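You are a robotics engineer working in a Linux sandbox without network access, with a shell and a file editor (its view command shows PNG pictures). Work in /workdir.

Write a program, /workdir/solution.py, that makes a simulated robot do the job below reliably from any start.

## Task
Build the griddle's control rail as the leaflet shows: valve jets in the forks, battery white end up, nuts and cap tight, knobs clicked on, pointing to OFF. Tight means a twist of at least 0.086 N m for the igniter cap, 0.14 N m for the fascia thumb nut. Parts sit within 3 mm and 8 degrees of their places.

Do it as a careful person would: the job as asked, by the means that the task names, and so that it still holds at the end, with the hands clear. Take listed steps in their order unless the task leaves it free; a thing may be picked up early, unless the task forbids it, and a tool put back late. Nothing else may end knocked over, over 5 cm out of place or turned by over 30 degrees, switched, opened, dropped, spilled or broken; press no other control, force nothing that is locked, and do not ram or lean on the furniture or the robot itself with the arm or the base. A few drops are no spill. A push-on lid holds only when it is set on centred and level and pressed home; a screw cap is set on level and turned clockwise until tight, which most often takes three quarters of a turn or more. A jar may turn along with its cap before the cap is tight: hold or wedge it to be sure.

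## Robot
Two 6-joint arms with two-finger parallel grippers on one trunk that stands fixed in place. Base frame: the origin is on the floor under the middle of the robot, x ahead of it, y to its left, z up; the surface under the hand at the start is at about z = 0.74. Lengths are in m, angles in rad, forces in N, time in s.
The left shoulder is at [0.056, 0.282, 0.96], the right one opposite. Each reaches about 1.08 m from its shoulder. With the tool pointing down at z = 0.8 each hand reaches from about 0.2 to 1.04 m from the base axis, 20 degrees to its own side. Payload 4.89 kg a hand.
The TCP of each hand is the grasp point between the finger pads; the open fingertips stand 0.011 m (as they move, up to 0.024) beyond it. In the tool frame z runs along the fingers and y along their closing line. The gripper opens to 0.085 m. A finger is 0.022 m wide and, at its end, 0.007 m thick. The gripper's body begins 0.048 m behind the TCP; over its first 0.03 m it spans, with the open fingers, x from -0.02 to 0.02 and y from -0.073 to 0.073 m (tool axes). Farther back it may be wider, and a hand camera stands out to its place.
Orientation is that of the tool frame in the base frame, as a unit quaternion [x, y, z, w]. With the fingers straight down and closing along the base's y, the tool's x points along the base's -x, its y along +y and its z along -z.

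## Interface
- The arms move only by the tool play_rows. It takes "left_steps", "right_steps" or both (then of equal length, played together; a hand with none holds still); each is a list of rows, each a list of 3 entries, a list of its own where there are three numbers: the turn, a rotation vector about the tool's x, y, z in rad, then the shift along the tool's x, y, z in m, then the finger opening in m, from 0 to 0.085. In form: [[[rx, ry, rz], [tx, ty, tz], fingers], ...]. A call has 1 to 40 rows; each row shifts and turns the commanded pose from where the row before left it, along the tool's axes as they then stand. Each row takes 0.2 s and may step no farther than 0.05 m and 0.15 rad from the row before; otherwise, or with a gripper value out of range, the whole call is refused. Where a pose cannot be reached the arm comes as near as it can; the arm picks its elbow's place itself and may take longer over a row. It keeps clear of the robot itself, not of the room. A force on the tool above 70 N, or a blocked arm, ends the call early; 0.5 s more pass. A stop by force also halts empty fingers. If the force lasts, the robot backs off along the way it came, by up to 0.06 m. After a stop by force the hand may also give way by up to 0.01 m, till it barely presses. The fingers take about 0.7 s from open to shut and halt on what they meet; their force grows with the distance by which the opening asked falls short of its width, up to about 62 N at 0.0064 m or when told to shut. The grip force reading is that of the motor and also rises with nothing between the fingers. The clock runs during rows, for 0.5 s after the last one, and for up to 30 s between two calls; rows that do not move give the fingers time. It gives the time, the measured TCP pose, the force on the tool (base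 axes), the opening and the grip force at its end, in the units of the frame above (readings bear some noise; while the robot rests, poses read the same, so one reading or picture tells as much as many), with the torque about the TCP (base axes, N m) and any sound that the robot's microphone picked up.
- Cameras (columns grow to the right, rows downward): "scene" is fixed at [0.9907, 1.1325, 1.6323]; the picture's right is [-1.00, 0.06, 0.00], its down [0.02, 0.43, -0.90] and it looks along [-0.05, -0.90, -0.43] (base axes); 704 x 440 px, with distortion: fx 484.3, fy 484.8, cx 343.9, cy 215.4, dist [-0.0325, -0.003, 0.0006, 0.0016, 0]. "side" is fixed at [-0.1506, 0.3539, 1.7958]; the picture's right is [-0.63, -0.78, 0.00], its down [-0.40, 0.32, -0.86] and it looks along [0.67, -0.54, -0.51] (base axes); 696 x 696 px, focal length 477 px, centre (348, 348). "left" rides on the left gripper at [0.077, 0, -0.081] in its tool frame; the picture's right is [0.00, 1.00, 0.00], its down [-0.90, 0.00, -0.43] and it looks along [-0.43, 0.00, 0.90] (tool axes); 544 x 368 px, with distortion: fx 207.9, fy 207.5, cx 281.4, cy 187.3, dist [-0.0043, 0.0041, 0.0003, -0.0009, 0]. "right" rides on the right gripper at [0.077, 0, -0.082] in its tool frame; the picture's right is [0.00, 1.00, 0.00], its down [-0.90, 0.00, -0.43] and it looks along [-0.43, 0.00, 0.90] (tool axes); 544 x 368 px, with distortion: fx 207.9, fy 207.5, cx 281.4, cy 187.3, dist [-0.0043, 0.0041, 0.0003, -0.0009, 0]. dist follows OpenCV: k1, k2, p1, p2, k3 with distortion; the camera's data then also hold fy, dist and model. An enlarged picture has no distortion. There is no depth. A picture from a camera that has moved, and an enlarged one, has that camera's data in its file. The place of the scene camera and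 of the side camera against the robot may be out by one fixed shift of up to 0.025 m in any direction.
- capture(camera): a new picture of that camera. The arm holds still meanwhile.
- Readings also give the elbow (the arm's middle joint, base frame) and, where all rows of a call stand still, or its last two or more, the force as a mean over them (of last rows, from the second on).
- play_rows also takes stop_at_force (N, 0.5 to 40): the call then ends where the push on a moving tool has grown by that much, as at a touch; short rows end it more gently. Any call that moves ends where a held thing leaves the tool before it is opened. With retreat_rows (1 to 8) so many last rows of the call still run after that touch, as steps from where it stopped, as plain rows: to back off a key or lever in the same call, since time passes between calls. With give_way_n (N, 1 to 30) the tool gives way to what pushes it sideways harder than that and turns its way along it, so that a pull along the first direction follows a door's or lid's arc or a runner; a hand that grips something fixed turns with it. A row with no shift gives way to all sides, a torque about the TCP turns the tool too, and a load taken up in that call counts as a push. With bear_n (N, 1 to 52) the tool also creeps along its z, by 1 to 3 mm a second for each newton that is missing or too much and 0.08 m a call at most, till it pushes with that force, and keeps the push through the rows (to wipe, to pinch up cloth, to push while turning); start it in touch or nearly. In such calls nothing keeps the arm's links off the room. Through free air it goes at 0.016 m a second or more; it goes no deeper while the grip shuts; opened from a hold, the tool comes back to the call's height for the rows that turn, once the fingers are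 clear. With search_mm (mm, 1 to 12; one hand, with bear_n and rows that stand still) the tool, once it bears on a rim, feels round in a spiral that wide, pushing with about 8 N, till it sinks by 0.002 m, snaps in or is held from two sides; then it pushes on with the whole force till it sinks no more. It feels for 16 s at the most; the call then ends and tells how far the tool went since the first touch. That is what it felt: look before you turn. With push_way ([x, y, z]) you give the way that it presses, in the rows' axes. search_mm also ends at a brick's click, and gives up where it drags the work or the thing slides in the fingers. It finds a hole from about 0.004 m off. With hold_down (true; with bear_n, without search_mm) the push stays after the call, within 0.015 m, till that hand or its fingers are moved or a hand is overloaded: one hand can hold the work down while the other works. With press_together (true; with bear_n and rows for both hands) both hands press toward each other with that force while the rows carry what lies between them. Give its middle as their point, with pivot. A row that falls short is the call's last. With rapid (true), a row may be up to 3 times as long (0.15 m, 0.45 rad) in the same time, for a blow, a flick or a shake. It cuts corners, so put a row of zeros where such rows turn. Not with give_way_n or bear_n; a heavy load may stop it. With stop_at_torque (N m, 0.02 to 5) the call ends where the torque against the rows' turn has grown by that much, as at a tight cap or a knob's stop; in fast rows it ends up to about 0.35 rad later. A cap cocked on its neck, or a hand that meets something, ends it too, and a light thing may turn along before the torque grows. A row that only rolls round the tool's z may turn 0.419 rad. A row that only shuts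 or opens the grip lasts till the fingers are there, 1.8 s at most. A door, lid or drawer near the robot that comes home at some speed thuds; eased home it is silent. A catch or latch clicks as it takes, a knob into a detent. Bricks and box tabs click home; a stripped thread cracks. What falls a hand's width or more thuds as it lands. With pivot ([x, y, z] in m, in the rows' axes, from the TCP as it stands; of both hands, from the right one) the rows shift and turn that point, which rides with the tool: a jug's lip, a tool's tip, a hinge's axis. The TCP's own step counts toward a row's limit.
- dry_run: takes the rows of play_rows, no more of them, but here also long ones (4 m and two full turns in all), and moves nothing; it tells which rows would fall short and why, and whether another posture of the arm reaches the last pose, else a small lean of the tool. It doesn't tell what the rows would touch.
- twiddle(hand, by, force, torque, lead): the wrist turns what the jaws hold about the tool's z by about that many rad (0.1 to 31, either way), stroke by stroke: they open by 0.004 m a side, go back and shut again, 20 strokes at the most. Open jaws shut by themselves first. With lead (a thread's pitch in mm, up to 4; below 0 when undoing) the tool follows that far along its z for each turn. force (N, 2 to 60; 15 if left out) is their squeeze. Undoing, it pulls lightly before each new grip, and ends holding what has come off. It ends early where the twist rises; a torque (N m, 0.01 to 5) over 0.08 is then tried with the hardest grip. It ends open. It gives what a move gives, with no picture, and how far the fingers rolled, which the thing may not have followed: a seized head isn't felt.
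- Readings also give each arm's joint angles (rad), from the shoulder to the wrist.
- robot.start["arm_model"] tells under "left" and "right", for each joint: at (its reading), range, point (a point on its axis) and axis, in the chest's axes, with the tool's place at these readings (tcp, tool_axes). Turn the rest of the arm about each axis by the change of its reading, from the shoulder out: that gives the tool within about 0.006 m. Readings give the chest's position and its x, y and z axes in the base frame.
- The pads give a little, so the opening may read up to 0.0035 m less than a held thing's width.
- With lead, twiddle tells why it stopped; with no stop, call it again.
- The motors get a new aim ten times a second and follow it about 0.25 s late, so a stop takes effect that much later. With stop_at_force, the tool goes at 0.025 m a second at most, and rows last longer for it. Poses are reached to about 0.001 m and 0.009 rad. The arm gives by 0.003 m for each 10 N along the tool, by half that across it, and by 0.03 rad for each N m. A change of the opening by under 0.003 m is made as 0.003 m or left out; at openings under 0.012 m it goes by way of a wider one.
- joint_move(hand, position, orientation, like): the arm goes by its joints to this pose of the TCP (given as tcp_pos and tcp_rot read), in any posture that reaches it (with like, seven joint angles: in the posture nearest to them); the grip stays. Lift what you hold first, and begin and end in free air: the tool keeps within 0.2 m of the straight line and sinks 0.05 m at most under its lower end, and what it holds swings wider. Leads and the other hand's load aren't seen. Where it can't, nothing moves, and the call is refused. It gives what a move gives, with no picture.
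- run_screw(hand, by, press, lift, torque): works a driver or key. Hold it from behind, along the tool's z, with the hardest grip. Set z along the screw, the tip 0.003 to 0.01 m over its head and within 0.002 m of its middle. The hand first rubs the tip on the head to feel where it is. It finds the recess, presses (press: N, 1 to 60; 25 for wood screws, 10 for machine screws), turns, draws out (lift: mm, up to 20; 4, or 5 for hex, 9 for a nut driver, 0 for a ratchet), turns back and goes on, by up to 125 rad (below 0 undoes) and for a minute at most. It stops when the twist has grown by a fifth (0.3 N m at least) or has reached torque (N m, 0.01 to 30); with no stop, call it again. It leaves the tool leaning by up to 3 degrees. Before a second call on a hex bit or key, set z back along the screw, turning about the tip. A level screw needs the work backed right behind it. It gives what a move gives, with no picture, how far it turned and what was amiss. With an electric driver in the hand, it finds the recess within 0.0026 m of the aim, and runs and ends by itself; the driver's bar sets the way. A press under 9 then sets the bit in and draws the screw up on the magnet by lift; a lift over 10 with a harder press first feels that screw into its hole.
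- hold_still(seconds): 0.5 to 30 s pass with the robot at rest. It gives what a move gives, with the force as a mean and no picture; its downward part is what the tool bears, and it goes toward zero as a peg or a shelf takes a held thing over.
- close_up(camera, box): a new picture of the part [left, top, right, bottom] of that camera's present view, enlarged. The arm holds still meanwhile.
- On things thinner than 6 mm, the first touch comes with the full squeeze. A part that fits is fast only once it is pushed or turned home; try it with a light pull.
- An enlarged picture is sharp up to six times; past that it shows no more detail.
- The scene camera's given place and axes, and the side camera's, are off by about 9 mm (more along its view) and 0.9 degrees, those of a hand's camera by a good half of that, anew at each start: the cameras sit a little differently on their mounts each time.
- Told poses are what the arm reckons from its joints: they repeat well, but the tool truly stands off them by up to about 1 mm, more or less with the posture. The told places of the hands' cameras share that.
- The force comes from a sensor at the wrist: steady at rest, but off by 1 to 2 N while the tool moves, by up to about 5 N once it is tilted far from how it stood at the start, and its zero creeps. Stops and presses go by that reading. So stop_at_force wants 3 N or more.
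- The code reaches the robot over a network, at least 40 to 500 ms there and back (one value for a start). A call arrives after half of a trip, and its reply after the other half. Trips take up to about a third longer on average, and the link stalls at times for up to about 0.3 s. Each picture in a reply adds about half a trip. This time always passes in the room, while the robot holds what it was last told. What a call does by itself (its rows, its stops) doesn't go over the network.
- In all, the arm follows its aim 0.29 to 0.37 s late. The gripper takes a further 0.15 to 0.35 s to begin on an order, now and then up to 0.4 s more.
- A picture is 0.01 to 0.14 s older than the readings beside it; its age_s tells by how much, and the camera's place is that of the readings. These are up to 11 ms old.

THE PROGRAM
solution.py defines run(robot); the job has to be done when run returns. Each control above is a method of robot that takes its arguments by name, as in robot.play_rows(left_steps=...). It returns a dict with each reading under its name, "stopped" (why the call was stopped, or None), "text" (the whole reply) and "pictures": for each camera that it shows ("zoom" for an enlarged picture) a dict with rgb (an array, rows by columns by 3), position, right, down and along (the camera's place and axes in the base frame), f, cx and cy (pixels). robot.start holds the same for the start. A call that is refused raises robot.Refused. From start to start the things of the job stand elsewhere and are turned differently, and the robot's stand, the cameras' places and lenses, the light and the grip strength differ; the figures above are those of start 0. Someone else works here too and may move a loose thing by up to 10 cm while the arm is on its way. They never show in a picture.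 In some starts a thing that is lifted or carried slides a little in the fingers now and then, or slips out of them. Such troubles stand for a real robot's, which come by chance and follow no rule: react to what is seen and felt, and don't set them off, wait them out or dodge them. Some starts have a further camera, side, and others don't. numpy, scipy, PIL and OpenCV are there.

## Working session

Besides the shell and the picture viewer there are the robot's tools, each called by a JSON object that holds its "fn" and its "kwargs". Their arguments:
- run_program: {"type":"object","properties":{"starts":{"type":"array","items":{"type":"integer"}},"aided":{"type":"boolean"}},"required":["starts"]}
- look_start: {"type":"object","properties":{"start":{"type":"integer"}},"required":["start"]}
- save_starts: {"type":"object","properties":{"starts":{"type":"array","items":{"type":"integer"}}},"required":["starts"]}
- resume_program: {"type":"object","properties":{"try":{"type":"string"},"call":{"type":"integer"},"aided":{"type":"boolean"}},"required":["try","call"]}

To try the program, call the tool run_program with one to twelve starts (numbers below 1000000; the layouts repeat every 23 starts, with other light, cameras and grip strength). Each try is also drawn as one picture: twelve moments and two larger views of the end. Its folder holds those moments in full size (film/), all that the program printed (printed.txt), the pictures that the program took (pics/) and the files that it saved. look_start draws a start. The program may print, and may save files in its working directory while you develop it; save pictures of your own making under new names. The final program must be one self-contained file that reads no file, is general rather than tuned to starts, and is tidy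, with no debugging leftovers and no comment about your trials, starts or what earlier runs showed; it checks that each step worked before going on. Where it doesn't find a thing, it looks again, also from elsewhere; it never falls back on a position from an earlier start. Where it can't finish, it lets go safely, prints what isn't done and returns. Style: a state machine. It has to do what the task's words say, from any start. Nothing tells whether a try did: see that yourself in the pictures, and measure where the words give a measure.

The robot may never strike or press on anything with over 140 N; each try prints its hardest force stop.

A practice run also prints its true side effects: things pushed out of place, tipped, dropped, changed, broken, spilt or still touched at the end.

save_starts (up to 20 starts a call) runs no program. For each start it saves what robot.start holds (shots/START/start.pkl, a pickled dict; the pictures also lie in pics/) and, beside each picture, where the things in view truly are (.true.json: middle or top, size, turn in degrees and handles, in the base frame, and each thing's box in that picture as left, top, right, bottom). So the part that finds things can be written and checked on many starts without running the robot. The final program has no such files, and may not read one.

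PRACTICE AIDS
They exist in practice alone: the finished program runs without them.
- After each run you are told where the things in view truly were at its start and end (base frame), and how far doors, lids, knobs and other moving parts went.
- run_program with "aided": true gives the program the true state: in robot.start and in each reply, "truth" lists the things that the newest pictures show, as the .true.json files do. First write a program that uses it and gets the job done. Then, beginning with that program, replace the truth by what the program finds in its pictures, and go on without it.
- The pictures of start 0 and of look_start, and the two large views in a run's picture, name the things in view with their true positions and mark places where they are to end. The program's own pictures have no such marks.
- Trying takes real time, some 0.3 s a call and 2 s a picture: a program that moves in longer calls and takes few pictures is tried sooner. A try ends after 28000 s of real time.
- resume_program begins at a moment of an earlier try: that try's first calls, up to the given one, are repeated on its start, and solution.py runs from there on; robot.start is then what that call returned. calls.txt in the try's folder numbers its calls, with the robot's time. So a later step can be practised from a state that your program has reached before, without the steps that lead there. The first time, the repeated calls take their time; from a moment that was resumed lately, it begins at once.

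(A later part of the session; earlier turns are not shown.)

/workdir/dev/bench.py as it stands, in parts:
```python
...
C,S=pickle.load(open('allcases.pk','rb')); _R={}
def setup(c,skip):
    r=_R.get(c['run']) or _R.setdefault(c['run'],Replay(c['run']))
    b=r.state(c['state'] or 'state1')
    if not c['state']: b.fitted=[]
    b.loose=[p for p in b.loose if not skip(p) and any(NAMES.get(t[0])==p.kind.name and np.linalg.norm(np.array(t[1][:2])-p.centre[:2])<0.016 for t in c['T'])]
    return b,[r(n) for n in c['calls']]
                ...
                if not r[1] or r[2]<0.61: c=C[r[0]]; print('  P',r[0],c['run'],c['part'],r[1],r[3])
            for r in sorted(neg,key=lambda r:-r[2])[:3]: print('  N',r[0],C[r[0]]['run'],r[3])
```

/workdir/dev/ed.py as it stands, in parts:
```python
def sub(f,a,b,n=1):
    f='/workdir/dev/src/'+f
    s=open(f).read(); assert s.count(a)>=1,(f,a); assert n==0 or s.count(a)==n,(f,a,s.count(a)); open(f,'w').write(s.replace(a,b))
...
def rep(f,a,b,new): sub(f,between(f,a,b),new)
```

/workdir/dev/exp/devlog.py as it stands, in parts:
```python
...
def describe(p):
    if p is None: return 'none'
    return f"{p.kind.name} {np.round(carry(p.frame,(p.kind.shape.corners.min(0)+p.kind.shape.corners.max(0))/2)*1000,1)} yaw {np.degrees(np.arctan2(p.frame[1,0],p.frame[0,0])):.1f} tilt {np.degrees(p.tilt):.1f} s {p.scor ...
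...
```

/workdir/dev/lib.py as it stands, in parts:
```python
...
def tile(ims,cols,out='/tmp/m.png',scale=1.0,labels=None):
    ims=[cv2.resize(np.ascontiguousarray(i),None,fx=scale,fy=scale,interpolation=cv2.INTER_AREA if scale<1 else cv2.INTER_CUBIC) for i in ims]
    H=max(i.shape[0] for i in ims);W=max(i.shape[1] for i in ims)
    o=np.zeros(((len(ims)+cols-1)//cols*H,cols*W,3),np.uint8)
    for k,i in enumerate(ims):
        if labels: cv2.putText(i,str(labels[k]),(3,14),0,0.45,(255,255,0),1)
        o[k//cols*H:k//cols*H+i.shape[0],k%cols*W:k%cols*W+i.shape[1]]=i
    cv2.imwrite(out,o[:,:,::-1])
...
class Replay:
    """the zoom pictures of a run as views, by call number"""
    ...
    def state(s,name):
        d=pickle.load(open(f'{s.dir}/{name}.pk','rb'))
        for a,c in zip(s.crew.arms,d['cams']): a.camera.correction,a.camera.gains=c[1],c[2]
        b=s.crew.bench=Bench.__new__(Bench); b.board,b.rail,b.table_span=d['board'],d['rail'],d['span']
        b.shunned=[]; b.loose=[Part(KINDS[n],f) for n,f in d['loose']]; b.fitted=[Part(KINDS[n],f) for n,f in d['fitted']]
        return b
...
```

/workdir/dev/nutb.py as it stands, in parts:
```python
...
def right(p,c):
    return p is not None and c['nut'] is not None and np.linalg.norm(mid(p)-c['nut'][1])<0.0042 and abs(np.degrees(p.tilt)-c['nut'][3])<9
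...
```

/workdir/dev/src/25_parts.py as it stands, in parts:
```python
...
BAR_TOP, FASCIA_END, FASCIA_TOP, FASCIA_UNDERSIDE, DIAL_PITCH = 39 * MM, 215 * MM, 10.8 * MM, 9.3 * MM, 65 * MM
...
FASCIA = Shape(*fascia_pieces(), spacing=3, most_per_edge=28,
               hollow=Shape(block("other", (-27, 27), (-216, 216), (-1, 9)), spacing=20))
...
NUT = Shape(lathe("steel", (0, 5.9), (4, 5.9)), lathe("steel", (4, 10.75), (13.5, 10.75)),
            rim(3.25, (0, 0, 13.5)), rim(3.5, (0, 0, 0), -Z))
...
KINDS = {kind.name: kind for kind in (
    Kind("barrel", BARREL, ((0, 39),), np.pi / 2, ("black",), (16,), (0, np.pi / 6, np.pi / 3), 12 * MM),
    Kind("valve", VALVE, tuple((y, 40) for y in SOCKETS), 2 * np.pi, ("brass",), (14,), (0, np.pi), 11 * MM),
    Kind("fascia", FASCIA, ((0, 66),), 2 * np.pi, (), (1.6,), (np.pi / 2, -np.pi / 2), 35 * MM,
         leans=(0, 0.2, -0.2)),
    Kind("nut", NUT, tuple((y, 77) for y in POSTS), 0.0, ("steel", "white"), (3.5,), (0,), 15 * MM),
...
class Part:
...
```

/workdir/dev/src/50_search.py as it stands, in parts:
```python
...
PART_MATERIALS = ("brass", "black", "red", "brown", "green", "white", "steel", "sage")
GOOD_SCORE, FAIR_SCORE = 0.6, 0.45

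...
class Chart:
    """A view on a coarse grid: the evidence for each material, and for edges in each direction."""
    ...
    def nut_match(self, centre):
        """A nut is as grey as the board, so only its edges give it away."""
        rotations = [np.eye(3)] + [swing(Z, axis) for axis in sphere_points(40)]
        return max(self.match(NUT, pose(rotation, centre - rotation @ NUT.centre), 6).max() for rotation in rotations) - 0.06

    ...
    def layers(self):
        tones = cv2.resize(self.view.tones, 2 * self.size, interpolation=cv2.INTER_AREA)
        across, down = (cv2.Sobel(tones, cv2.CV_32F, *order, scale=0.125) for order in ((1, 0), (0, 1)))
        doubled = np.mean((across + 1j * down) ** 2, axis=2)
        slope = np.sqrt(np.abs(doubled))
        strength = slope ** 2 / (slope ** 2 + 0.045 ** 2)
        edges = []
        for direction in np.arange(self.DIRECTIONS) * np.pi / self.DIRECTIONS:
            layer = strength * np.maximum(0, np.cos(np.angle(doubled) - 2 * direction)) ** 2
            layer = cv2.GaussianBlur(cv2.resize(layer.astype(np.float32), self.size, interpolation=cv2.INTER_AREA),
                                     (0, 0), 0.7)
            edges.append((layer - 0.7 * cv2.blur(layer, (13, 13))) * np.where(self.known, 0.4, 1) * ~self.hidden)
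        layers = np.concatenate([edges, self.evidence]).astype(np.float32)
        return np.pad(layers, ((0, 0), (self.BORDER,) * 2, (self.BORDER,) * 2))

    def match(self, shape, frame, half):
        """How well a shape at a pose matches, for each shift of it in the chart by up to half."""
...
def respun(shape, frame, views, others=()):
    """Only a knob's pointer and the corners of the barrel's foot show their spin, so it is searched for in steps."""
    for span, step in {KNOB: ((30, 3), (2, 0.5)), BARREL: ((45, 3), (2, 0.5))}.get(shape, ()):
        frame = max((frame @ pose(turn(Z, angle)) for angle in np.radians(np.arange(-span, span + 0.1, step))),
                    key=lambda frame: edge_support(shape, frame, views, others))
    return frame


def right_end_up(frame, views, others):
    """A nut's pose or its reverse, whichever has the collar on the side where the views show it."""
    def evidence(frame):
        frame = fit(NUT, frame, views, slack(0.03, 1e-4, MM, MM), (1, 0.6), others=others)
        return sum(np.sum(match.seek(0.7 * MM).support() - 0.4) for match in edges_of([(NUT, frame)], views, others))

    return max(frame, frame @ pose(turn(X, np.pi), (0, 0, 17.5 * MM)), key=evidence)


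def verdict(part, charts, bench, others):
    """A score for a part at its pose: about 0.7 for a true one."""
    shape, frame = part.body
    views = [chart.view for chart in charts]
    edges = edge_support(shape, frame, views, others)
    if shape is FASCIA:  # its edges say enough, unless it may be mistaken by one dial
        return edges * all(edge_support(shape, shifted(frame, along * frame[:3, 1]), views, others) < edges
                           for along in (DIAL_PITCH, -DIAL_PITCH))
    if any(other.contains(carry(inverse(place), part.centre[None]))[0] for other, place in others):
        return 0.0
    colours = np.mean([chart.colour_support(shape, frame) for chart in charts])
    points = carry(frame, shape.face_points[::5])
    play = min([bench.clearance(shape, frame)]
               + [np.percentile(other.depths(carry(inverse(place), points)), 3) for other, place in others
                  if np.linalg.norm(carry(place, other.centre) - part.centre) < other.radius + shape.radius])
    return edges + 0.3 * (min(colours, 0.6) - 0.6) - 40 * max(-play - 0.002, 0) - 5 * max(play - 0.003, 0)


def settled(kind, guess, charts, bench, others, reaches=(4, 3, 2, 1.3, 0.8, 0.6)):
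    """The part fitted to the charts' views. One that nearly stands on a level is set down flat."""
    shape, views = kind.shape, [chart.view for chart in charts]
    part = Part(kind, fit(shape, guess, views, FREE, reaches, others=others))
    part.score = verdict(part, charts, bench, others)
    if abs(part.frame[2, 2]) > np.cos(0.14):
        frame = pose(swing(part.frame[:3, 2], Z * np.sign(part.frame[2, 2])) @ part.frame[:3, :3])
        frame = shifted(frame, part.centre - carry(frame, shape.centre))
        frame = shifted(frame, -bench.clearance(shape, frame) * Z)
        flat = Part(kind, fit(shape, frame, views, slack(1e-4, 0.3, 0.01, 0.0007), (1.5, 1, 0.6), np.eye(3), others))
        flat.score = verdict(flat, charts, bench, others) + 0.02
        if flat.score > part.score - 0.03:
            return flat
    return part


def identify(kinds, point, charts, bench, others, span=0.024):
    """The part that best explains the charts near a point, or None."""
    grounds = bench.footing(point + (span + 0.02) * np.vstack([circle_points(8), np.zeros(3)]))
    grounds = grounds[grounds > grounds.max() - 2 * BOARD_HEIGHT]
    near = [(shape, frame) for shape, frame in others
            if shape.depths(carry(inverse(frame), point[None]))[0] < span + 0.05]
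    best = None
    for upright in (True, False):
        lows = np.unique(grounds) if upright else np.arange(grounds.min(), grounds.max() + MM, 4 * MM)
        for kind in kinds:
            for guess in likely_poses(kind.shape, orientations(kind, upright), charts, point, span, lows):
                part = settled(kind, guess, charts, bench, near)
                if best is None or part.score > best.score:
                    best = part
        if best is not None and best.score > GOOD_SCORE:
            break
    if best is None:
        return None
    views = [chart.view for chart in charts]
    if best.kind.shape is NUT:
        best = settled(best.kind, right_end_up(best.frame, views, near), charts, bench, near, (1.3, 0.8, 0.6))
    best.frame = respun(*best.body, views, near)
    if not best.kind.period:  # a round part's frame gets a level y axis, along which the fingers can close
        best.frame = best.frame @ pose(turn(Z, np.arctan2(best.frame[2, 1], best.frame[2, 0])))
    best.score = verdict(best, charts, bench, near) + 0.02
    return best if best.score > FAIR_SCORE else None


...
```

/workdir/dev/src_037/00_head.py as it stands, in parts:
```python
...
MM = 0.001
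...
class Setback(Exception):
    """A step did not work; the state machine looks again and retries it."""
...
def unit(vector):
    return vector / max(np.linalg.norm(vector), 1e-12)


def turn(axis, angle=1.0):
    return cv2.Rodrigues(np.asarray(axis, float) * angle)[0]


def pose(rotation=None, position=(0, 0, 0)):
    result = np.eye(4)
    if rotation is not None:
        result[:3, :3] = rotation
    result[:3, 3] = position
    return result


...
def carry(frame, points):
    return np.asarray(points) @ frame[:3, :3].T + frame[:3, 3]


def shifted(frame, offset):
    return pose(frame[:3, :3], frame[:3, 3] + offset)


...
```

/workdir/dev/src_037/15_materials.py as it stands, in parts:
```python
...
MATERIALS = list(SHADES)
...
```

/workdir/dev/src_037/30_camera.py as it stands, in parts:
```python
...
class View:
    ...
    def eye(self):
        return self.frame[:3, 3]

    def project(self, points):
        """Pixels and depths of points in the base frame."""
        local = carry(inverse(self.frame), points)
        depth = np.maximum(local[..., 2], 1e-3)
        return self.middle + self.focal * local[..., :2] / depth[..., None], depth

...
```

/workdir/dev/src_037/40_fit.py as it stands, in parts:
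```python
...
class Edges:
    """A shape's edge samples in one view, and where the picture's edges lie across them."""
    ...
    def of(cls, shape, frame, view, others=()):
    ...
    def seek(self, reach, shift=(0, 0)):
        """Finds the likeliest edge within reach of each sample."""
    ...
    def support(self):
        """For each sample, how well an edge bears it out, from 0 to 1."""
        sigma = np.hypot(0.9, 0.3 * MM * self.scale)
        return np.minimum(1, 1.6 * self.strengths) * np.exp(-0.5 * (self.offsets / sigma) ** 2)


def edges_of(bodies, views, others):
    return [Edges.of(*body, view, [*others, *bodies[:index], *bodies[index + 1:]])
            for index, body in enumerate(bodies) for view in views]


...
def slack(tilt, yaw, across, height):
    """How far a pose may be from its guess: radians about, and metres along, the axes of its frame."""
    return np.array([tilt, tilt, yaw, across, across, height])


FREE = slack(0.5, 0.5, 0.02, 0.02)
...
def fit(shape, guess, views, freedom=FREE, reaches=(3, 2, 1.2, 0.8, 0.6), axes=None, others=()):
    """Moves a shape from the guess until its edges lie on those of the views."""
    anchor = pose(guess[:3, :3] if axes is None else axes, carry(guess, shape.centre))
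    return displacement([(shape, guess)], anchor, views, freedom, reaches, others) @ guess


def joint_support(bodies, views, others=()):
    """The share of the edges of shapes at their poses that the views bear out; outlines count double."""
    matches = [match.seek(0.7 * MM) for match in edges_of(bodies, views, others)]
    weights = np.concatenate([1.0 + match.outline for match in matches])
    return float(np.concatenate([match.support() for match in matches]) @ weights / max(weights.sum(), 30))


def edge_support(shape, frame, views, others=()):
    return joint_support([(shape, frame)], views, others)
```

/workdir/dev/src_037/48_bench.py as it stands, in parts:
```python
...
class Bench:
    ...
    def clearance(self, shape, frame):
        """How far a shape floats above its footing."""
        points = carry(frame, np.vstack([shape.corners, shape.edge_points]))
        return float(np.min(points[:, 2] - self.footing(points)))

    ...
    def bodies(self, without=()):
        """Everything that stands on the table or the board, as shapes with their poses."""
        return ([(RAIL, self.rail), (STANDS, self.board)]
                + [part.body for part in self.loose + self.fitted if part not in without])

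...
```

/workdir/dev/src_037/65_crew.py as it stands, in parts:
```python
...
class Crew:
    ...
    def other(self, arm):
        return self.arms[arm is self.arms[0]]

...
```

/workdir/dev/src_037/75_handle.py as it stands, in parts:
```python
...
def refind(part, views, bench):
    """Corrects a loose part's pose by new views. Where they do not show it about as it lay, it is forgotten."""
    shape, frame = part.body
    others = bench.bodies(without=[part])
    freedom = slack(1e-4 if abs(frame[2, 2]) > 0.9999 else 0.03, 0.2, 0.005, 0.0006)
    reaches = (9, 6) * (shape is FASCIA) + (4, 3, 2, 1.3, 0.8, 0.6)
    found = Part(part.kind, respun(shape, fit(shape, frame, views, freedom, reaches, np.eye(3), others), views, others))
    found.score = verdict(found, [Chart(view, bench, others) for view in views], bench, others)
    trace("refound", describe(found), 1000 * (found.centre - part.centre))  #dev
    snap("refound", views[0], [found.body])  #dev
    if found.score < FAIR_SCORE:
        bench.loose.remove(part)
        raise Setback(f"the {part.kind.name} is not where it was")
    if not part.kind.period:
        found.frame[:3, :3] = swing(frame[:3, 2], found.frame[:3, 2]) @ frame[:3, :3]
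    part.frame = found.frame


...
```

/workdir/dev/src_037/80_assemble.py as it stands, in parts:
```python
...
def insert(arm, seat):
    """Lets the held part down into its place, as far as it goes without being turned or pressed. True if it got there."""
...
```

View /tmp/m.png

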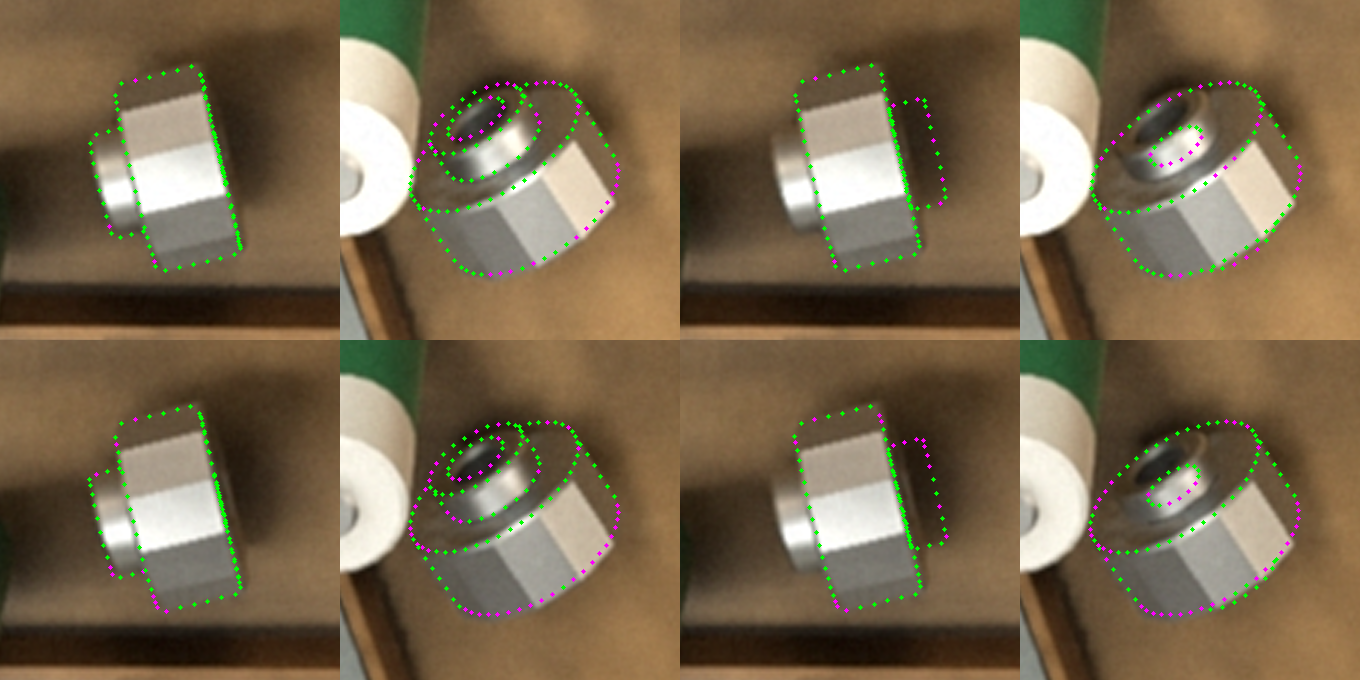

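```bash
cd /workdir/dev; export OMP_NUM_THREADS=1 OPENBLAS_NUM_THREADS=1; python3 - <<'E'
import sys; sys.path.insert(0,'/workdir/dev')
from ed import *
rep('50_search.py','def right_end_up(','def verdict(','')
rep('50_search.py','def settled(','def identify(','''def settled(kind, guess, charts, bench, others, reaches=(4, 3, 2, 1.3, 0.8, 0.6)):
    """The part fitted to the charts' views. One that nearly stands or lies on a level is set down flat."""
    shape, views = kind.shape, [chart.view for chart in charts]
    part = Part(kind, fit(shape, guess, views, FREE, reaches, others=others))
    part.score = verdict(part, charts, bench, others)
    to_rest = min((tilt - part.tilt for tilt in (0, kind.lying, np.pi)), key=abs)
    if abs(to_rest) < 0.14:
        frame = pose(turn(unit(np.cross(Z, part.frame[:3, 2])), to_rest) @ part.frame[:3, :3])
        frame = shifted(frame, part.centre - carry(frame, shape.centre))
        frame = shifted(frame, -bench.clearance(shape, frame) * Z)
        flat = Part(kind, fit(shape, frame, views, slack(1e-4, 0.3, 0.01, 0.0007), (1.5, 1, 0.6), np.eye(3), others))
        flat.score = verdict(flat, charts, bench, others) + 0.02
        if flat.score > part.score - 0.03:
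            return flat
    return part


def right_end_up(nut, charts, bench, others):
    """A nut or its reverse, whichever has the collar on the side where the views show it."""
    def evidence(part):
        matches = edges_of([part.body], [chart.view for chart in charts], others)
        return sum(np.sum(match.seek(0.7 * MM).support() - 0.3) for match in matches)

    reverse = nut.frame @ pose(turn(X, np.pi), (0, 0, 17.5 * MM))
    return max(nut, settled(nut.kind, reverse, charts, bench, others, (2, 1.3, 0.8, 0.6)), key=evidence)


''')
sub('50_search.py','''    views = [chart.view for chart in charts]
    if best.kind.shape is NUT:
        best = settled(best.kind, right_end_up(best.frame, views, near), charts, bench, near, (1.3, 0.8, 0.6))
    best.frame = respun(*best.body, views, near)
''','''    if best.kind.shape is NUT:
        best = right_end_up(best, charts, bench, near)
    best.frame = respun(*best.body, [chart.view for chart in charts], near)
''')
E
for v in "ST=0" "ST=0 SH=0.7 KNEE=0.03"  "ST=0.4 SH=0.7 KNEE=0.03"; do echo "== $v"; env PATCH=/tmp/p.py $v python3 bench.py nut; done;  env PATCH=/tmp/p.py ST=0 python3 bench.py other
```

```text
== ST=0
pos 91 right 89 right&good 89 time 0.7 neg 46 fair 13
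  P 675 028_start54 ('nut', array([0.795, 0.03 , 0.841]), 0) False nut [819.7  36.5 764.8] yaw -0.1 tilt 72.7 s 0.45
  P 1194 037_start120 ('nut', array([ 0.626, -0.057,  0.751]), 90) False nut [625.7 -52.4 750.2] yaw 103.6 tilt 86.3 s 0.62
  N 672 028_start54 nut [ 761.1 -304.1  766.9] yaw 177.7 tilt 115.8 s 0.53
  N 459 026_start45 nut [ 816.2 -143.9  763.4] yaw -179.3 tilt 90.0 s 0.51
  N 680 028_start54 nut [ 783.9 -361.5  761.7] yaw -169.5 tilt 25.2 s 0.49
== ST=0 SH=0.7 KNEE=0.03
pos 91 right 90 right&good 90 time 0.69 neg 46 fair 10
  P 675 028_start54 ('nut', array([0.795, 0.03 , 0.841]), 0) False nut [819.7  36.7 764.9] yaw -0.0 tilt 72.6 s 0.45
  N 680 028_start54 nut [ 777.  -362.3  766.7] yaw -177.8 tilt 122.5 s 0.60
  N 714 028_start61 nut [833.8 150.4 761.6] yaw -179.8 tilt 94.3 s 0.54
  N 672 028_start54 nut [ 761.1 -304.1  766.9] yaw 177.7 tilt 115.8 s 0.53
== ST=0.4 SH=0.7 KNEE=0.03
pos 91 right 90 right&good 90 time 0.73 neg 46 fair 11
  P 675 028_start54 ('nut', array([0.795, 0.03 , 0.841]), 0) False nut [811.9  33.7 763.9] yaw -167.6 tilt 90.0 s 0.45
  N 680 028_start54 nut [ 777.  -362.3  766.7] yaw -177.8 tilt 122.5 s 0.60
  N 714 028_start61 nut [833.8 150.4 761.6] yaw -179.8 tilt 94.3 s 0.54
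  N 672 028_start54 nut [ 761.1 -304.1  766.9] yaw 177.7 tilt 115.8 s 0.53
pos 189 right 189 right&good 189 time 2.47 neg 0 fair 0
```

```bash
cd /workdir/dev; export OMP_NUM_THREADS=1 OPENBLAS_NUM_THREADS=1; cat > _z.py <<'E'
from bench import *
K=KINDS['nut']; ims=[]
def crop(v,f,others,half=34):
    c,z=v.project(carry(f,NUT.centre)[None]); s=v.focal/z[0]*MM; k=340/(2*half*s)
    M=np.array([[k,0,170-k*c[0,0]],[0,k,170-k*c[0,1]]]); im=cv2.warpAffine(np.ascontiguousarray(v.rgb),M,(340,340),flags=cv2.INTER_CUBIC)
    e=Edges.of(NUT,f,v,others).seek(0.7*MM); print(len(e.points),end=' ')
    for p,s in zip(e.pixels@M[:,:2].T+M[:,2],e.support()): cv2.circle(im,tuple(np.round(p).astype(int)),2,(0,255,0) if s>.5 else (255,0,255),-1)
    return im
for i in (680,714,672,675):
    c=C[i]; b,views=setup(c,lambda p:p.kind.name=='nut'); charts=[Chart(v,b,b.bodies()) for v in views]
    p=identify([K],c['pt'],charts,b,b.bodies())
    ims+=[crop(v,p.frame,b.bodies()) for v in views]; print(describe(p))
tile(ims,4)
E
PATCH=/tmp/p.py ST=0 SH=0.7 KNEE=0.03 python3 _z.py
```

```text
56 80 nut [ 777.  -362.3  766.7] yaw -177.8 tilt 122.5 s 0.60
86 94 nut [833.8 150.4 761.6] yaw -179.8 tilt 94.3 s 0.54
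99 68 nut [ 761.1 -304.1  766.9] yaw 177.7 tilt 115.8 s 0.53
94 88 nut [819.7  36.7 764.9] yaw -0.0 tilt 72.6 s 0.45
```

View /tmp/m.png

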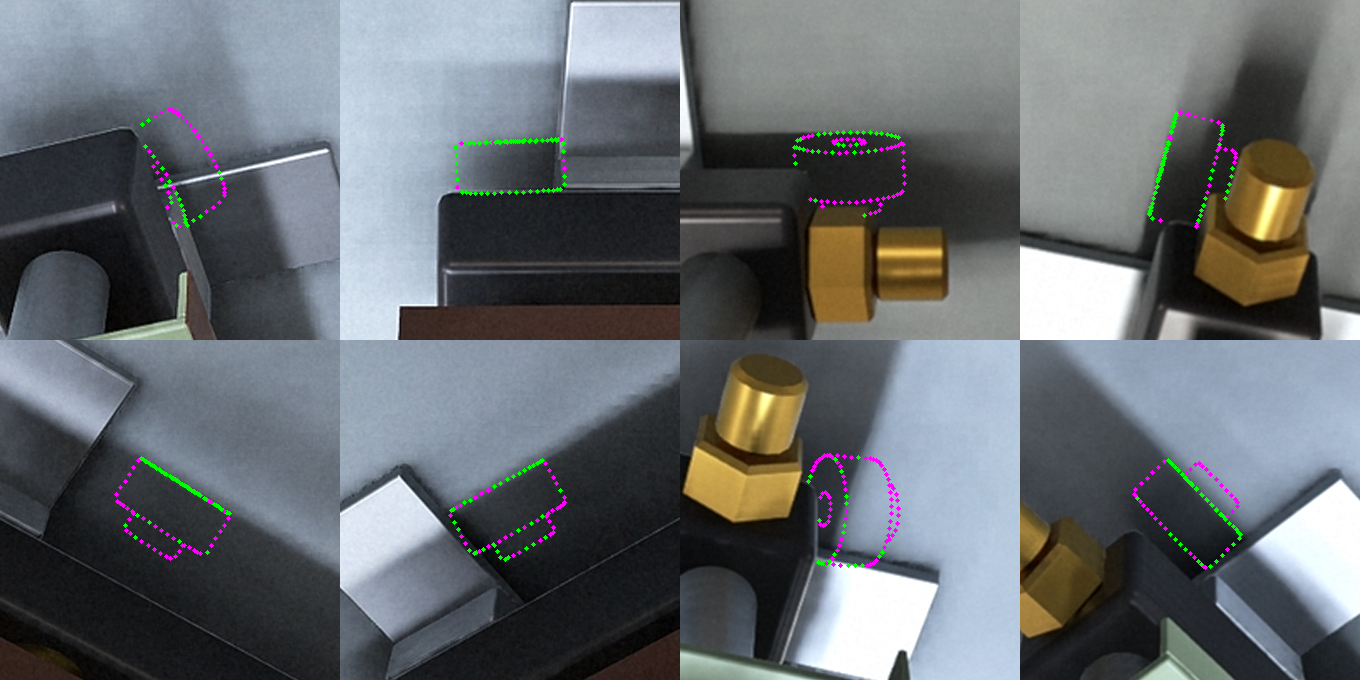

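```bash
cd /workdir/dev; export OMP_NUM_THREADS=1 OPENBLAS_NUM_THREADS=1; python3 - <<'E'
import sys; sys.path.insert(0,'/workdir/dev')
from ed import *
sub('40_fit.py','''    return joint_support([(shape, frame)], views, others)
''','''    return joint_support([(shape, frame)], views, others)


def even_support(shape, frame, views, others):
    """The same with all directions in a view counting about alike, since one straight shadow proves little."""
    supports, weights = [], []
    for match in edges_of([(shape, frame)], views, others):
        supports.append(match.seek(0.7 * MM).support())
        weights.append((1.0 + match.outline) / np.sum((match.normals @ match.normals.T) ** 16, axis=1).clip(8))
    return float(np.concatenate(supports) @ np.concatenate(weights) / max(np.concatenate(weights).sum(), 3))
''')
rep('50_search.py','''    edges = edge_support(shape, frame, views, others)
    if shape is FASCIA''','''    if any(other.contains''','''    if shape is FASCIA:  # its edges say enough, unless it may be mistaken by one dial
        edges, *rivals = (edge_support(shape, shifted(frame, along * frame[:3, 1]), views, others)
                          for along in (0, DIAL_PITCH, -DIAL_PITCH))
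        return edges * (edges > max(rivals))
''')
sub('50_search.py','''    colours = np.mean([chart.colour''','''    edges = (even_support if shape is NUT else edge_support)(shape, frame, views, others)
    colours = np.mean([chart.colour''')
E
sed -i 's/for r in sorted(neg,key=lambda r:-r\[2\])\[:3\]/print("  pos scores",np.percentile([r[2] for r in pos if r[1]],[2,10,25,50]).round(2))\n            for r in sorted(neg,key=lambda r:-r[2])[:4]/' bench.py
for v in "ST=0" "ST=0 SH=0.7 KNEE=0.03"; do echo "== $v"; env PATCH=/tmp/p.py $v python3 bench.py nut; done
```

```text
== ST=0
pos 91 right 90 right&good 89 time 0.75 neg 46 fair 2
  P 675 028_start54 ('nut', array([0.795, 0.03 , 0.841]), 0) False None
  P 1194 037_start120 ('nut', array([ 0.626, -0.057,  0.751]), 90) True nut [626.7 -56.2 750.9] yaw -78.1 tilt 90.0 s 0.55
  pos scores [0.67 0.7  0.75 0.77]
  N 672 028_start54 nut [ 766.4 -309.9  764.9] yaw 146.7 tilt 128.2 s 0.52
  N 680 028_start54 nut [ 783.9 -361.5  761.7] yaw -169.5 tilt 25.2 s 0.51
  N 368 026_start36 None
  N 448 026_start45 None
== ST=0 SH=0.7 KNEE=0.03
pos 91 right 90 right&good 90 time 0.77 neg 46 fair 4
  P 675 028_start54 ('nut', array([0.795, 0.03 , 0.841]), 0) False None
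  pos scores [0.67 0.7  0.74 0.77]
  N 680 028_start54 nut [ 784.3 -361.2  762.7] yaw -152.2 tilt 25.1 s 0.53
  N 672 028_start54 nut [ 766.  -311.7  765.9] yaw 74.3 tilt 124.5 s 0.50
  N 712 028_start61 nut [925.5 264.  764.8] yaw 132.0 tilt 136.9 s 0.48
  N 459 026_start45 nut [ 816.2 -158.2  763.5] yaw -179.9 tilt 90.0 s 0.46
```

```bash
cd /workdir/dev; export OMP_NUM_THREADS=1 OPENBLAS_NUM_THREADS=1; python3 - <<'E'
import sys; sys.path.insert(0,'/workdir/dev')
from ed import *
sub('50_search.py','''        across, down = (cv2.Sobel(tones, cv2.CV_32F, *order, scale=0.125) for order in ((1, 0), (0, 1)))
        doubled = np.mean((across + 1j * down) ** 2, axis=2)
        slope = np.sqrt(np.abs(doubled))
        strength = slope ** 2 / (slope ** 2 + 0.045 ** 2)
''','''        tones -= 0.7 * cv2.GaussianBlur(tones, (0, 0), 2)  # so that soft shadows count less than true edges
        across, down = (cv2.Sobel(tones, cv2.CV_32F, *order, scale=0.125) for order in ((1, 0), (0, 1)))
        doubled = np.mean((across + 1j * down) ** 2, axis=2)
        strength = np.abs(doubled) / (np.abs(doubled) + 0.03 ** 2)
''')
sub('50_search.py','''        layers = np.concatenate([edges, self.evidence]).astype(np.float32)
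''','''        layers = np.concatenate([edges, self.evidence]).astype(np.float32)
        layers[self.DIRECTIONS + MATERIALS.index("steel")] = 0  # steel mirrors what is round it
''')
sub('50_search.py','for rotation in rotations) - 0.06','for rotation in rotations) - 0.05')
sub('75_handle.py','''    found.score = verdict(found, [Chart(view, bench, others) for view in views], bench, others)
''','''    charts = [Chart(view, bench, others) for view in views]
    found.score = verdict(found, charts, bench, others)
''')
sub('75_handle.py','''    if not part.kind.period:
        found.frame''','''    if shape is NUT and (right := right_end_up(found, charts, bench, others)) is not found:
        part.frame = right.frame
        raise Setback("the nut lies the other way round")
    if not part.kind.period:
        found.frame''')
E
python3 bench.py nut;  python3 bench.py seeds 18 | grep -v -e 024_start36 -e 028_start54; python3 bench.py other
```

```text
pos 91 right 90 right&good 90 time 0.73 neg 46 fair 4
  P 675 028_start54 ('nut', array([0.795, 0.03 , 0.841]), 0) False None
  pos scores [0.67 0.7  0.74 0.77]
  N 680 028_start54 nut [ 784.3 -361.2  762.7] yaw -152.2 tilt 25.1 s 0.53
  N 672 028_start54 nut [ 766.  -311.7  765.9] yaw 74.3 tilt 124.5 s 0.50
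  N 712 028_start61 nut [925.5 264.  764.8] yaw 132.0 tilt 136.9 s 0.48
  N 459 026_start45 nut [ 816.2 -158.2  763.5] yaw -179.9 tilt 90.0 s 0.46
surveys 181 parts 1405 nuts 240 [0.   0.43 0.6  0.96] false per survey [np.float64(13.6), np.float64(7.6), np.float64(5.2), np.float64(2.9)]
   0 58 024_start37 104 ('barrel', array([0.69 , 0.429, 0.778]), 0)
   0.32 162 033_start103 3 ('nut', array([ 0.649, -0.123,  0.759]), 0)
   0.42 218 037_start132 270 ('battery', array([ 0.682, -0.105,  0.777]), 0)
   0.42 106 026_start45 542 ('nut', array([0.783, 0.11 , 0.763]), 90)
   0.43 101 026_start45 360 ('nut', array([0.784, 0.11 , 0.763]), 90)
   0.44 102 026_start45 419 ('nut', array([0.784, 0.111, 0.763]), 90)
pos 189 right 188 right&good 188 time 2.52 neg 0 fair 0
  P 659 028_start54 ('cap', array([ 0.59 , -0.308,  0.754]), 180) False cap [ 589.6 -309.6  759.5] yaw 75.0 tilt 3.7 s 0.64
  pos scores [0.69 0.72 0.78 0.81]
```

```bash
cd /workdir/dev; export OMP_NUM_THREADS=1 OPENBLAS_NUM_THREADS=1; python3 - <<'E'
import sys; sys.path.insert(0,'/workdir/dev')
from ed import *
sub('50_search.py','GOOD_SCORE, FAIR_SCORE = 0.6, 0.45','SURE_SCORE, GOOD_SCORE, FAIR_SCORE = 0.74, 0.6, 0.45')
sub('50_search.py','if best is not None and best.score > GOOD_SCORE:','if best is not None and best.score > SURE_SCORE:')
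sub('50_search.py','about 0.7 for a true one','about 0.75 for a true one')
E
cat > _z.py <<'E'
from lib import *
import re,glob,os,multiprocessing as mp
K=KINDS['nut']
def f(run):
    out=[]
    try: r=Replay(run)
    except Exception: return out
    L=r.log; saves=[(int(re.match(r'\[(\d+)\]',l)[1]),l.split()[-1][:-3]) for l in L if 'SAVED' in l]
    for l in L:
        m=re.match(r'\[(\d+)\] refound nut \[(.*?)\] yaw (\S+) tilt (\S+) s (\S+)',l)
        if not m or float(m[5])<0.45: continue
        n=int(m[1]); st=[s for c,s in saves if c<=n]
        if not st: continue
        b=r.state(st[-1]); b.loose=[p for p in b.loose if p.kind.name!='nut']; v=r(n); ch=[Chart(v,b,b.bodies())]; c=np.array(m[2].split(),float)*MM; a=np.radians(float(m[4]))
        best=None
        for az in ([np.radians(float(m[3]))+d for d in (0,np.pi)] if 0.1<a<3 else [0]):
            R=turn(Z,az)@turn(Y,a); g=pose(R,c-R@(0,0,0.00675))
            p=Part(K,fit(NUT,g,[v],slack(1e-4 if a<0.01 else .03,.2,.005,.0006),(2,1.3,.8,.6),np.eye(3),b.bodies())); p.score=verdict(p,ch,b,b.bodies())
            if best is None or p.score>best.score: best=p
        q=right_end_up(best,ch,b,b.bodies())
        rev=Part(K,fit(NUT,best.frame@pose(turn(X,np.pi),(0,0,0.0175)),[v],slack(.03,.2,.005,.0006),(2,1.3,.8,.6),np.eye(3),b.bodies()))
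        out.append((run,n,float(m[4]),float(m[5]),round(best.score,2),q is best,right_end_up(rev,ch,b,b.bodies()) is not rev))
    return out
runs=[os.path.basename(d) for d in sorted(glob.glob('/workdir/runs/0[23]*')) if os.path.basename(d)[:3] in ('023','024','026','027','028','033','037')]
with mp.Pool(2) as P: R=sum(P.map(f,runs),[])
print(len(R),np.percentile([r[3] for r in R],[0,5,50]),np.percentile([r[4] for r in R],[0,5,50]))
for r in R:
    if not r[5] or not r[6] or r[4]<0.55: print(r)
E
python3 _z.py; python3 bench.py other
```

```text
200 [0.46 0.56 0.71] [0.    0.269 0.77 ]
('023_start22', 298, 90.4, 0.65, np.float64(-0.0), True, True)
('023_start22', 316, 90.6, 0.8, np.float64(0.28), False, False)
('024_start51', 263, 86.2, 0.69, np.float64(0.29), True, True)
('026_start37', 337, 89.7, 0.76, np.float64(0.27), True, True)
('026_start37', 356, 88.9, 0.58, np.float64(0.32), False, False)
('026_start37', 374, 90.0, 0.79, np.float64(0.28), False, True)
('026_start37', 392, 91.3, 0.71, np.float64(0.19), False, False)
('026_start37', 410, 91.1, 0.7, np.float64(0.23), False, True)
('026_start37', 428, 89.7, 0.67, np.float64(0.22), False, True)
('026_start37', 446, 90.1, 0.79, np.float64(0.17), False, True)
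('026_start45', 309, 90.8, 0.7, np.float64(0.02), False, True)
('026_start45', 327, 89.3, 0.71, np.float64(0.25), False, True)
('026_start45', 345, 89.9, 0.46, np.float64(0.29), True, True)
('026_start45', 404, 90.2, 0.46, np.float64(0.28), False, False)
('026_start45', 461, 85.8, 0.5, np.float64(0.19), False, False)
('026_start45', 479, 89.2, 0.56, np.float64(0.24), False, True)
('026_start45', 513, 115.1, 0.56, np.float64(0.38), False, True)
('026_start45', 566, 90.3, 0.47, np.float64(0.2), False, False)
('027_start45', 311, 90.5, 0.51, np.float64(0.54), True, True)
('027_start74', 251, 89.9, 0.65, np.float64(0.36), True, False)
('037_start120', 384, 86.4, 0.51, np.float64(0.5), False, False)
pos 189 right 189 right&good 189 time 2.59 neg 0 fair 0
  pos scores [0.69 0.72 0.78 0.81]
```

```bash
cd /workdir/dev; export OMP_NUM_THREADS=1 OPENBLAS_NUM_THREADS=1; sed -i 's/for az in (\[np.radians(float(m\[3\]))+d for d in (0,np.pi)\] if/for az in (np.arange(0,6.28,0.15) if/' _z.py; python3 _z.py; cd ../runs/037_start120; grep -nE "SETBACK|DONE|MOVE|HAVE nut|refound nut|hold |shut" log.txt | sed -n '/\[2[3-9][0-9]\]/,$p' | cut -c1-170 | head -50
```

```text
200 [0.46 0.56 0.71] [0.39  0.619 0.775]
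('026_start37', 428, 89.7, 0.67, np.float64(0.58), False, False)
('026_start45', 345, 89.9, 0.46, np.float64(0.44), False, True)
('026_start45', 404, 90.2, 0.46, np.float64(0.39), False, False)
('026_start45', 479, 89.2, 0.56, np.float64(0.46), False, True)
('026_start45', 566, 90.3, 0.47, np.float64(0.52), False, False)
('027_start45', 311, 90.5, 0.51, np.float64(0.54), True, True)
('037_start120', 384, 86.4, 0.51, np.float64(0.53), False, False)
407:[232] hold 0.88 0.89 0.88 [ 0.01 -0.    0.27 -2.42  0.06  1.21] [-1.06  0.03 -0.65]
446:[254] DONE nut
449:[254] MOVE nut [626.6   7.2 748.6] yaw -176.7 tilt 91.0 s 0.65 ('left', False, 0.004) [ 0.6872 -0.0091  0.763 ]
453:[256] refound nut [624.9   7.1 748.6] yaw -176.1 tilt 90.5 s 0.57 [-1.7283 -0.0864 -0.0113]
458:[260] shut 0.0215 0.0
461:[262] SETBACK the fingers did not close well on the nut
495:[279] HAVE nut [626.3 -56.5 750.8] yaw 102.9 tilt 92.3 s 0.67
498:[279] MOVE nut [626.3 -56.5 750.8] yaw 102.9 tilt 92.3 s 0.67 ('right', False, 0.004) [ 0.7083 -0.1158  0.7552]
502:[281] refound nut [625.7 -56.1 750.8] yaw 103.7 tilt 92.5 s 0.64 [-0.6015  0.418  -0.0548]
506:[284] SETBACK the fingers met something on the way to the nut
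639:[381] HAVE nut [626.  -52.6 749.7] yaw 103.4 tilt 86.3 s 0.60
642:[381] MOVE nut [626.  -52.6 749.7] yaw 103.4 tilt 86.3 s 0.60 ('right', False, 0.004) [ 0.7274 -0.1369  0.763 ]
647:[384] refound nut [625.5 -52.5 749.8] yaw 102.4 tilt 86.4 s 0.51 [-0.4914  0.1122  0.0071]
652:[388] shut 0.0215 0.022
657:[391] hold 0.77 0.78 0.77 [ 0.   -0.01  0.49 -1.8   0.38  1.24] [-0.66  0.38 -0.36]
670:[400] MOVE nut [ 719.9 -142.8  762.6] yaw -148.2 tilt 87.8 s 0.67 ('right', False, 0.004) [ 0.7285 -0.1408  0.763 ]
674:[402] refound nut [ 720.3 -142.8  762.6] yaw -148.5 tilt 87.8 s 0.64 [ 0.3329  0.0029 -0.0127]
679:[406] shut 0.0215 0.0216
684:[409] hold 0.76 0.76 0.76 [ 0.    0.01 -0.   -0.82  0.23  2.23] [0.49 0.22 0.5 ]
697:[418] MOVE nut [ 724.  -137.7  762.5] yaw 180.0 tilt 90.4 s 0.73 ('right', False, 0.004) [ 0.7208 -0.1408  0.7552]
701:[420] refound nut [ 725.  -138.3  762.5] yaw -179.9 tilt 90.3 s 0.75 [ 0.9721 -0.6569  0.0126]
706:[424] shut 0.0215 0.0216
711:[427] hold 0.84 0.88 0.84 [ 0.   -0.02  0.32 -1.15  0.06  1.69] [-0.01  0.05  0.11]
719:[432] MOVE nut [ 721.  -140.7  762. ] yaw -120.2 tilt 0.0 s 0.00 ('right', True, 0.004) [ 0.7966 -0.1582  0.8293]
723:[434] refound nut [ 719.4 -139.7  761.9] yaw -120.5 tilt 0.0 s 0.70 [-1.6299  1.0371 -0.0961]
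728:[438] shut 0.0215 0.0216
733:[441] hold 0.88 0.9 0.88 [-0.01 -0.01  0.15 -2.1  -0.02  5.19] [ 0.88 -0.04  0.91]
745:[447] hold 0.87 0.87 0.87 [ 0.   -0.01  0.18 -2.09  0.15  3.05] [-0.07  0.13  0.15]
778:[466] DONE nut
781:[466] MOVE battery [635.8 -81.  765.6] yaw 54.1 tilt 0.0 s 0.82 ('right', True, 0.004) [0.7958 0.0368 0.8043]
790:[472] shut 0.0138 0.0136
795:[475] hold 0.84 0.9 0.9 [-1.33 -0.02 -0.24  0.4   0.14  0.6 ] [0.53 0.14 0.38]
814:[482] DONE battery
817:[482] MOVE cap [679.5 -87.9 766.5] yaw 135.6 tilt 0.0 s 0.82 ('right', True, 0.004) [0.7958 0.0366 0.8343]
826:[488] shut 0.029 0.0288
831:[491] hold 0.85 0.86 0.85 [-0.07 -0.07  0.43  0.08 -0.13  1.61] [ 0.74 -0.13  0.69]
864:[509] DONE cap
867:[509] MOVE knob [ 617.7 -248.4  753.3] yaw -94.0 tilt 0.0 s 0.79 ('left', True, 0.004) [0.7953 0.1813 0.8333]
877:[516] shut 0.0241 0.024
882:[519] hold 0.82 0.82 0.82 [-0.09  0.02 -0.09 -2.03  0.09  0.36] [-1.15  0.07 -0.86]
894:[525] hold 0.83 0.83 0.83 [-0.09  0.05 -0.17 -0.82  0.02  1.11] [-0.12  0.01  0.14]
914:[534] DONE knob
917:[534] MOVE knob [ 754.2 -297.1  765.7] yaw -16.9 tilt 0.0 s 0.79 ('right', True, 0.004) [ 0.7964 -0.0435  0.8333]
927:[541] shut 0.0241 0.024
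932:[544] hold 0.8 0.81 0.8 [ 0.01  0.04  1.01 -0.7  -0.03  2.24] [ 0.4  -0.03  0.64]
959:[557] DONE knob
962:[557] MOVE knob [ 839.  -335.3  765.3] yaw 136.7 tilt 0.0 s 0.78 ('right', True, 0.004) [ 0.796  -0.1086  0.8333]
971:[563] shut 0.0241 0.024
976:[566] hold 0.79 0.79 0.79 [ 0.04 -0.   -1.34 -1.37 -0.01  0.27] [-0.88 -0.01 -0.45]
988:[572] hold 0.79 0.8 0.8 [ 0.01  0.03  0.9  -0.39  0.    0.54] [-0.06 -0.    0.06]
```

```bash
cd /workdir/dev; ls; wc -l src/*; cat build.sh; grep -n "right_end_up" -r src
```

```text
_a.py
_b.py
_c.py
_d.py
_e.py
_f.py
_g.py
_h.py
_i.py
_j.py
_k.py
_l.py
_m.py
_n.py
_o.py
_p.py
_q.py
_r.py
_s.py
_t.py
_u.py
_v.py
_w.py
_x.py
_y.py
_z.py
allcases.pk
allset.py
base0.py
bench.py
build.sh
dimfit.py
ed.py
exp
lg.sh
lib.py
models0.py
mont.py
nutb.py
nutbench.py
nutcases.pk
nutset.py
nuttrue.pk
pool.pk
sh.py
src
src_026
src_028
src_037
    98 src/00_head.py
   104 src/10_kin.py
    37 src/15_materials.py
   183 src/20_shapes.py
   153 src/25_parts.py
   101 src/30_camera.py
   152 src/40_fit.py
   142 src/45_rail.py
   106 src/48_bench.py
   341 src/50_search.py
   177 src/55_grips.py
   159 src/60_arm.py
   178 src/65_crew.py
   201 src/70_plan.py
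   153 src/75_handle.py
   144 src/77_haul.py
   225 src/80_assemble.py
   202 src/90_job.py
  2856 total
#!/bin/bash
# build.sh [extra.py ...] : concatenates the sources into solution.py. With extras: dev build (devlog + extras); without: lines marked #dev are stripped
cd /workdir
if [ $# -gt 0 ]; then cat dev/src/*.py dev/exp/devlog.py "$@" > solution.py; else cat dev/src/*.py | grep -v '#dev$' > solution.py; fi
python3 -m py_compile solution.py && wc -l solution.py
src/50_search.py:215:def right_end_up(nut, charts, bench, others):
src/50_search.py:244:        best = right_end_up(best, charts, bench, near)
src/75_handle.py:20:    if shape is NUT and (right := right_end_up(found, charts, bench, others)) is not found:
```

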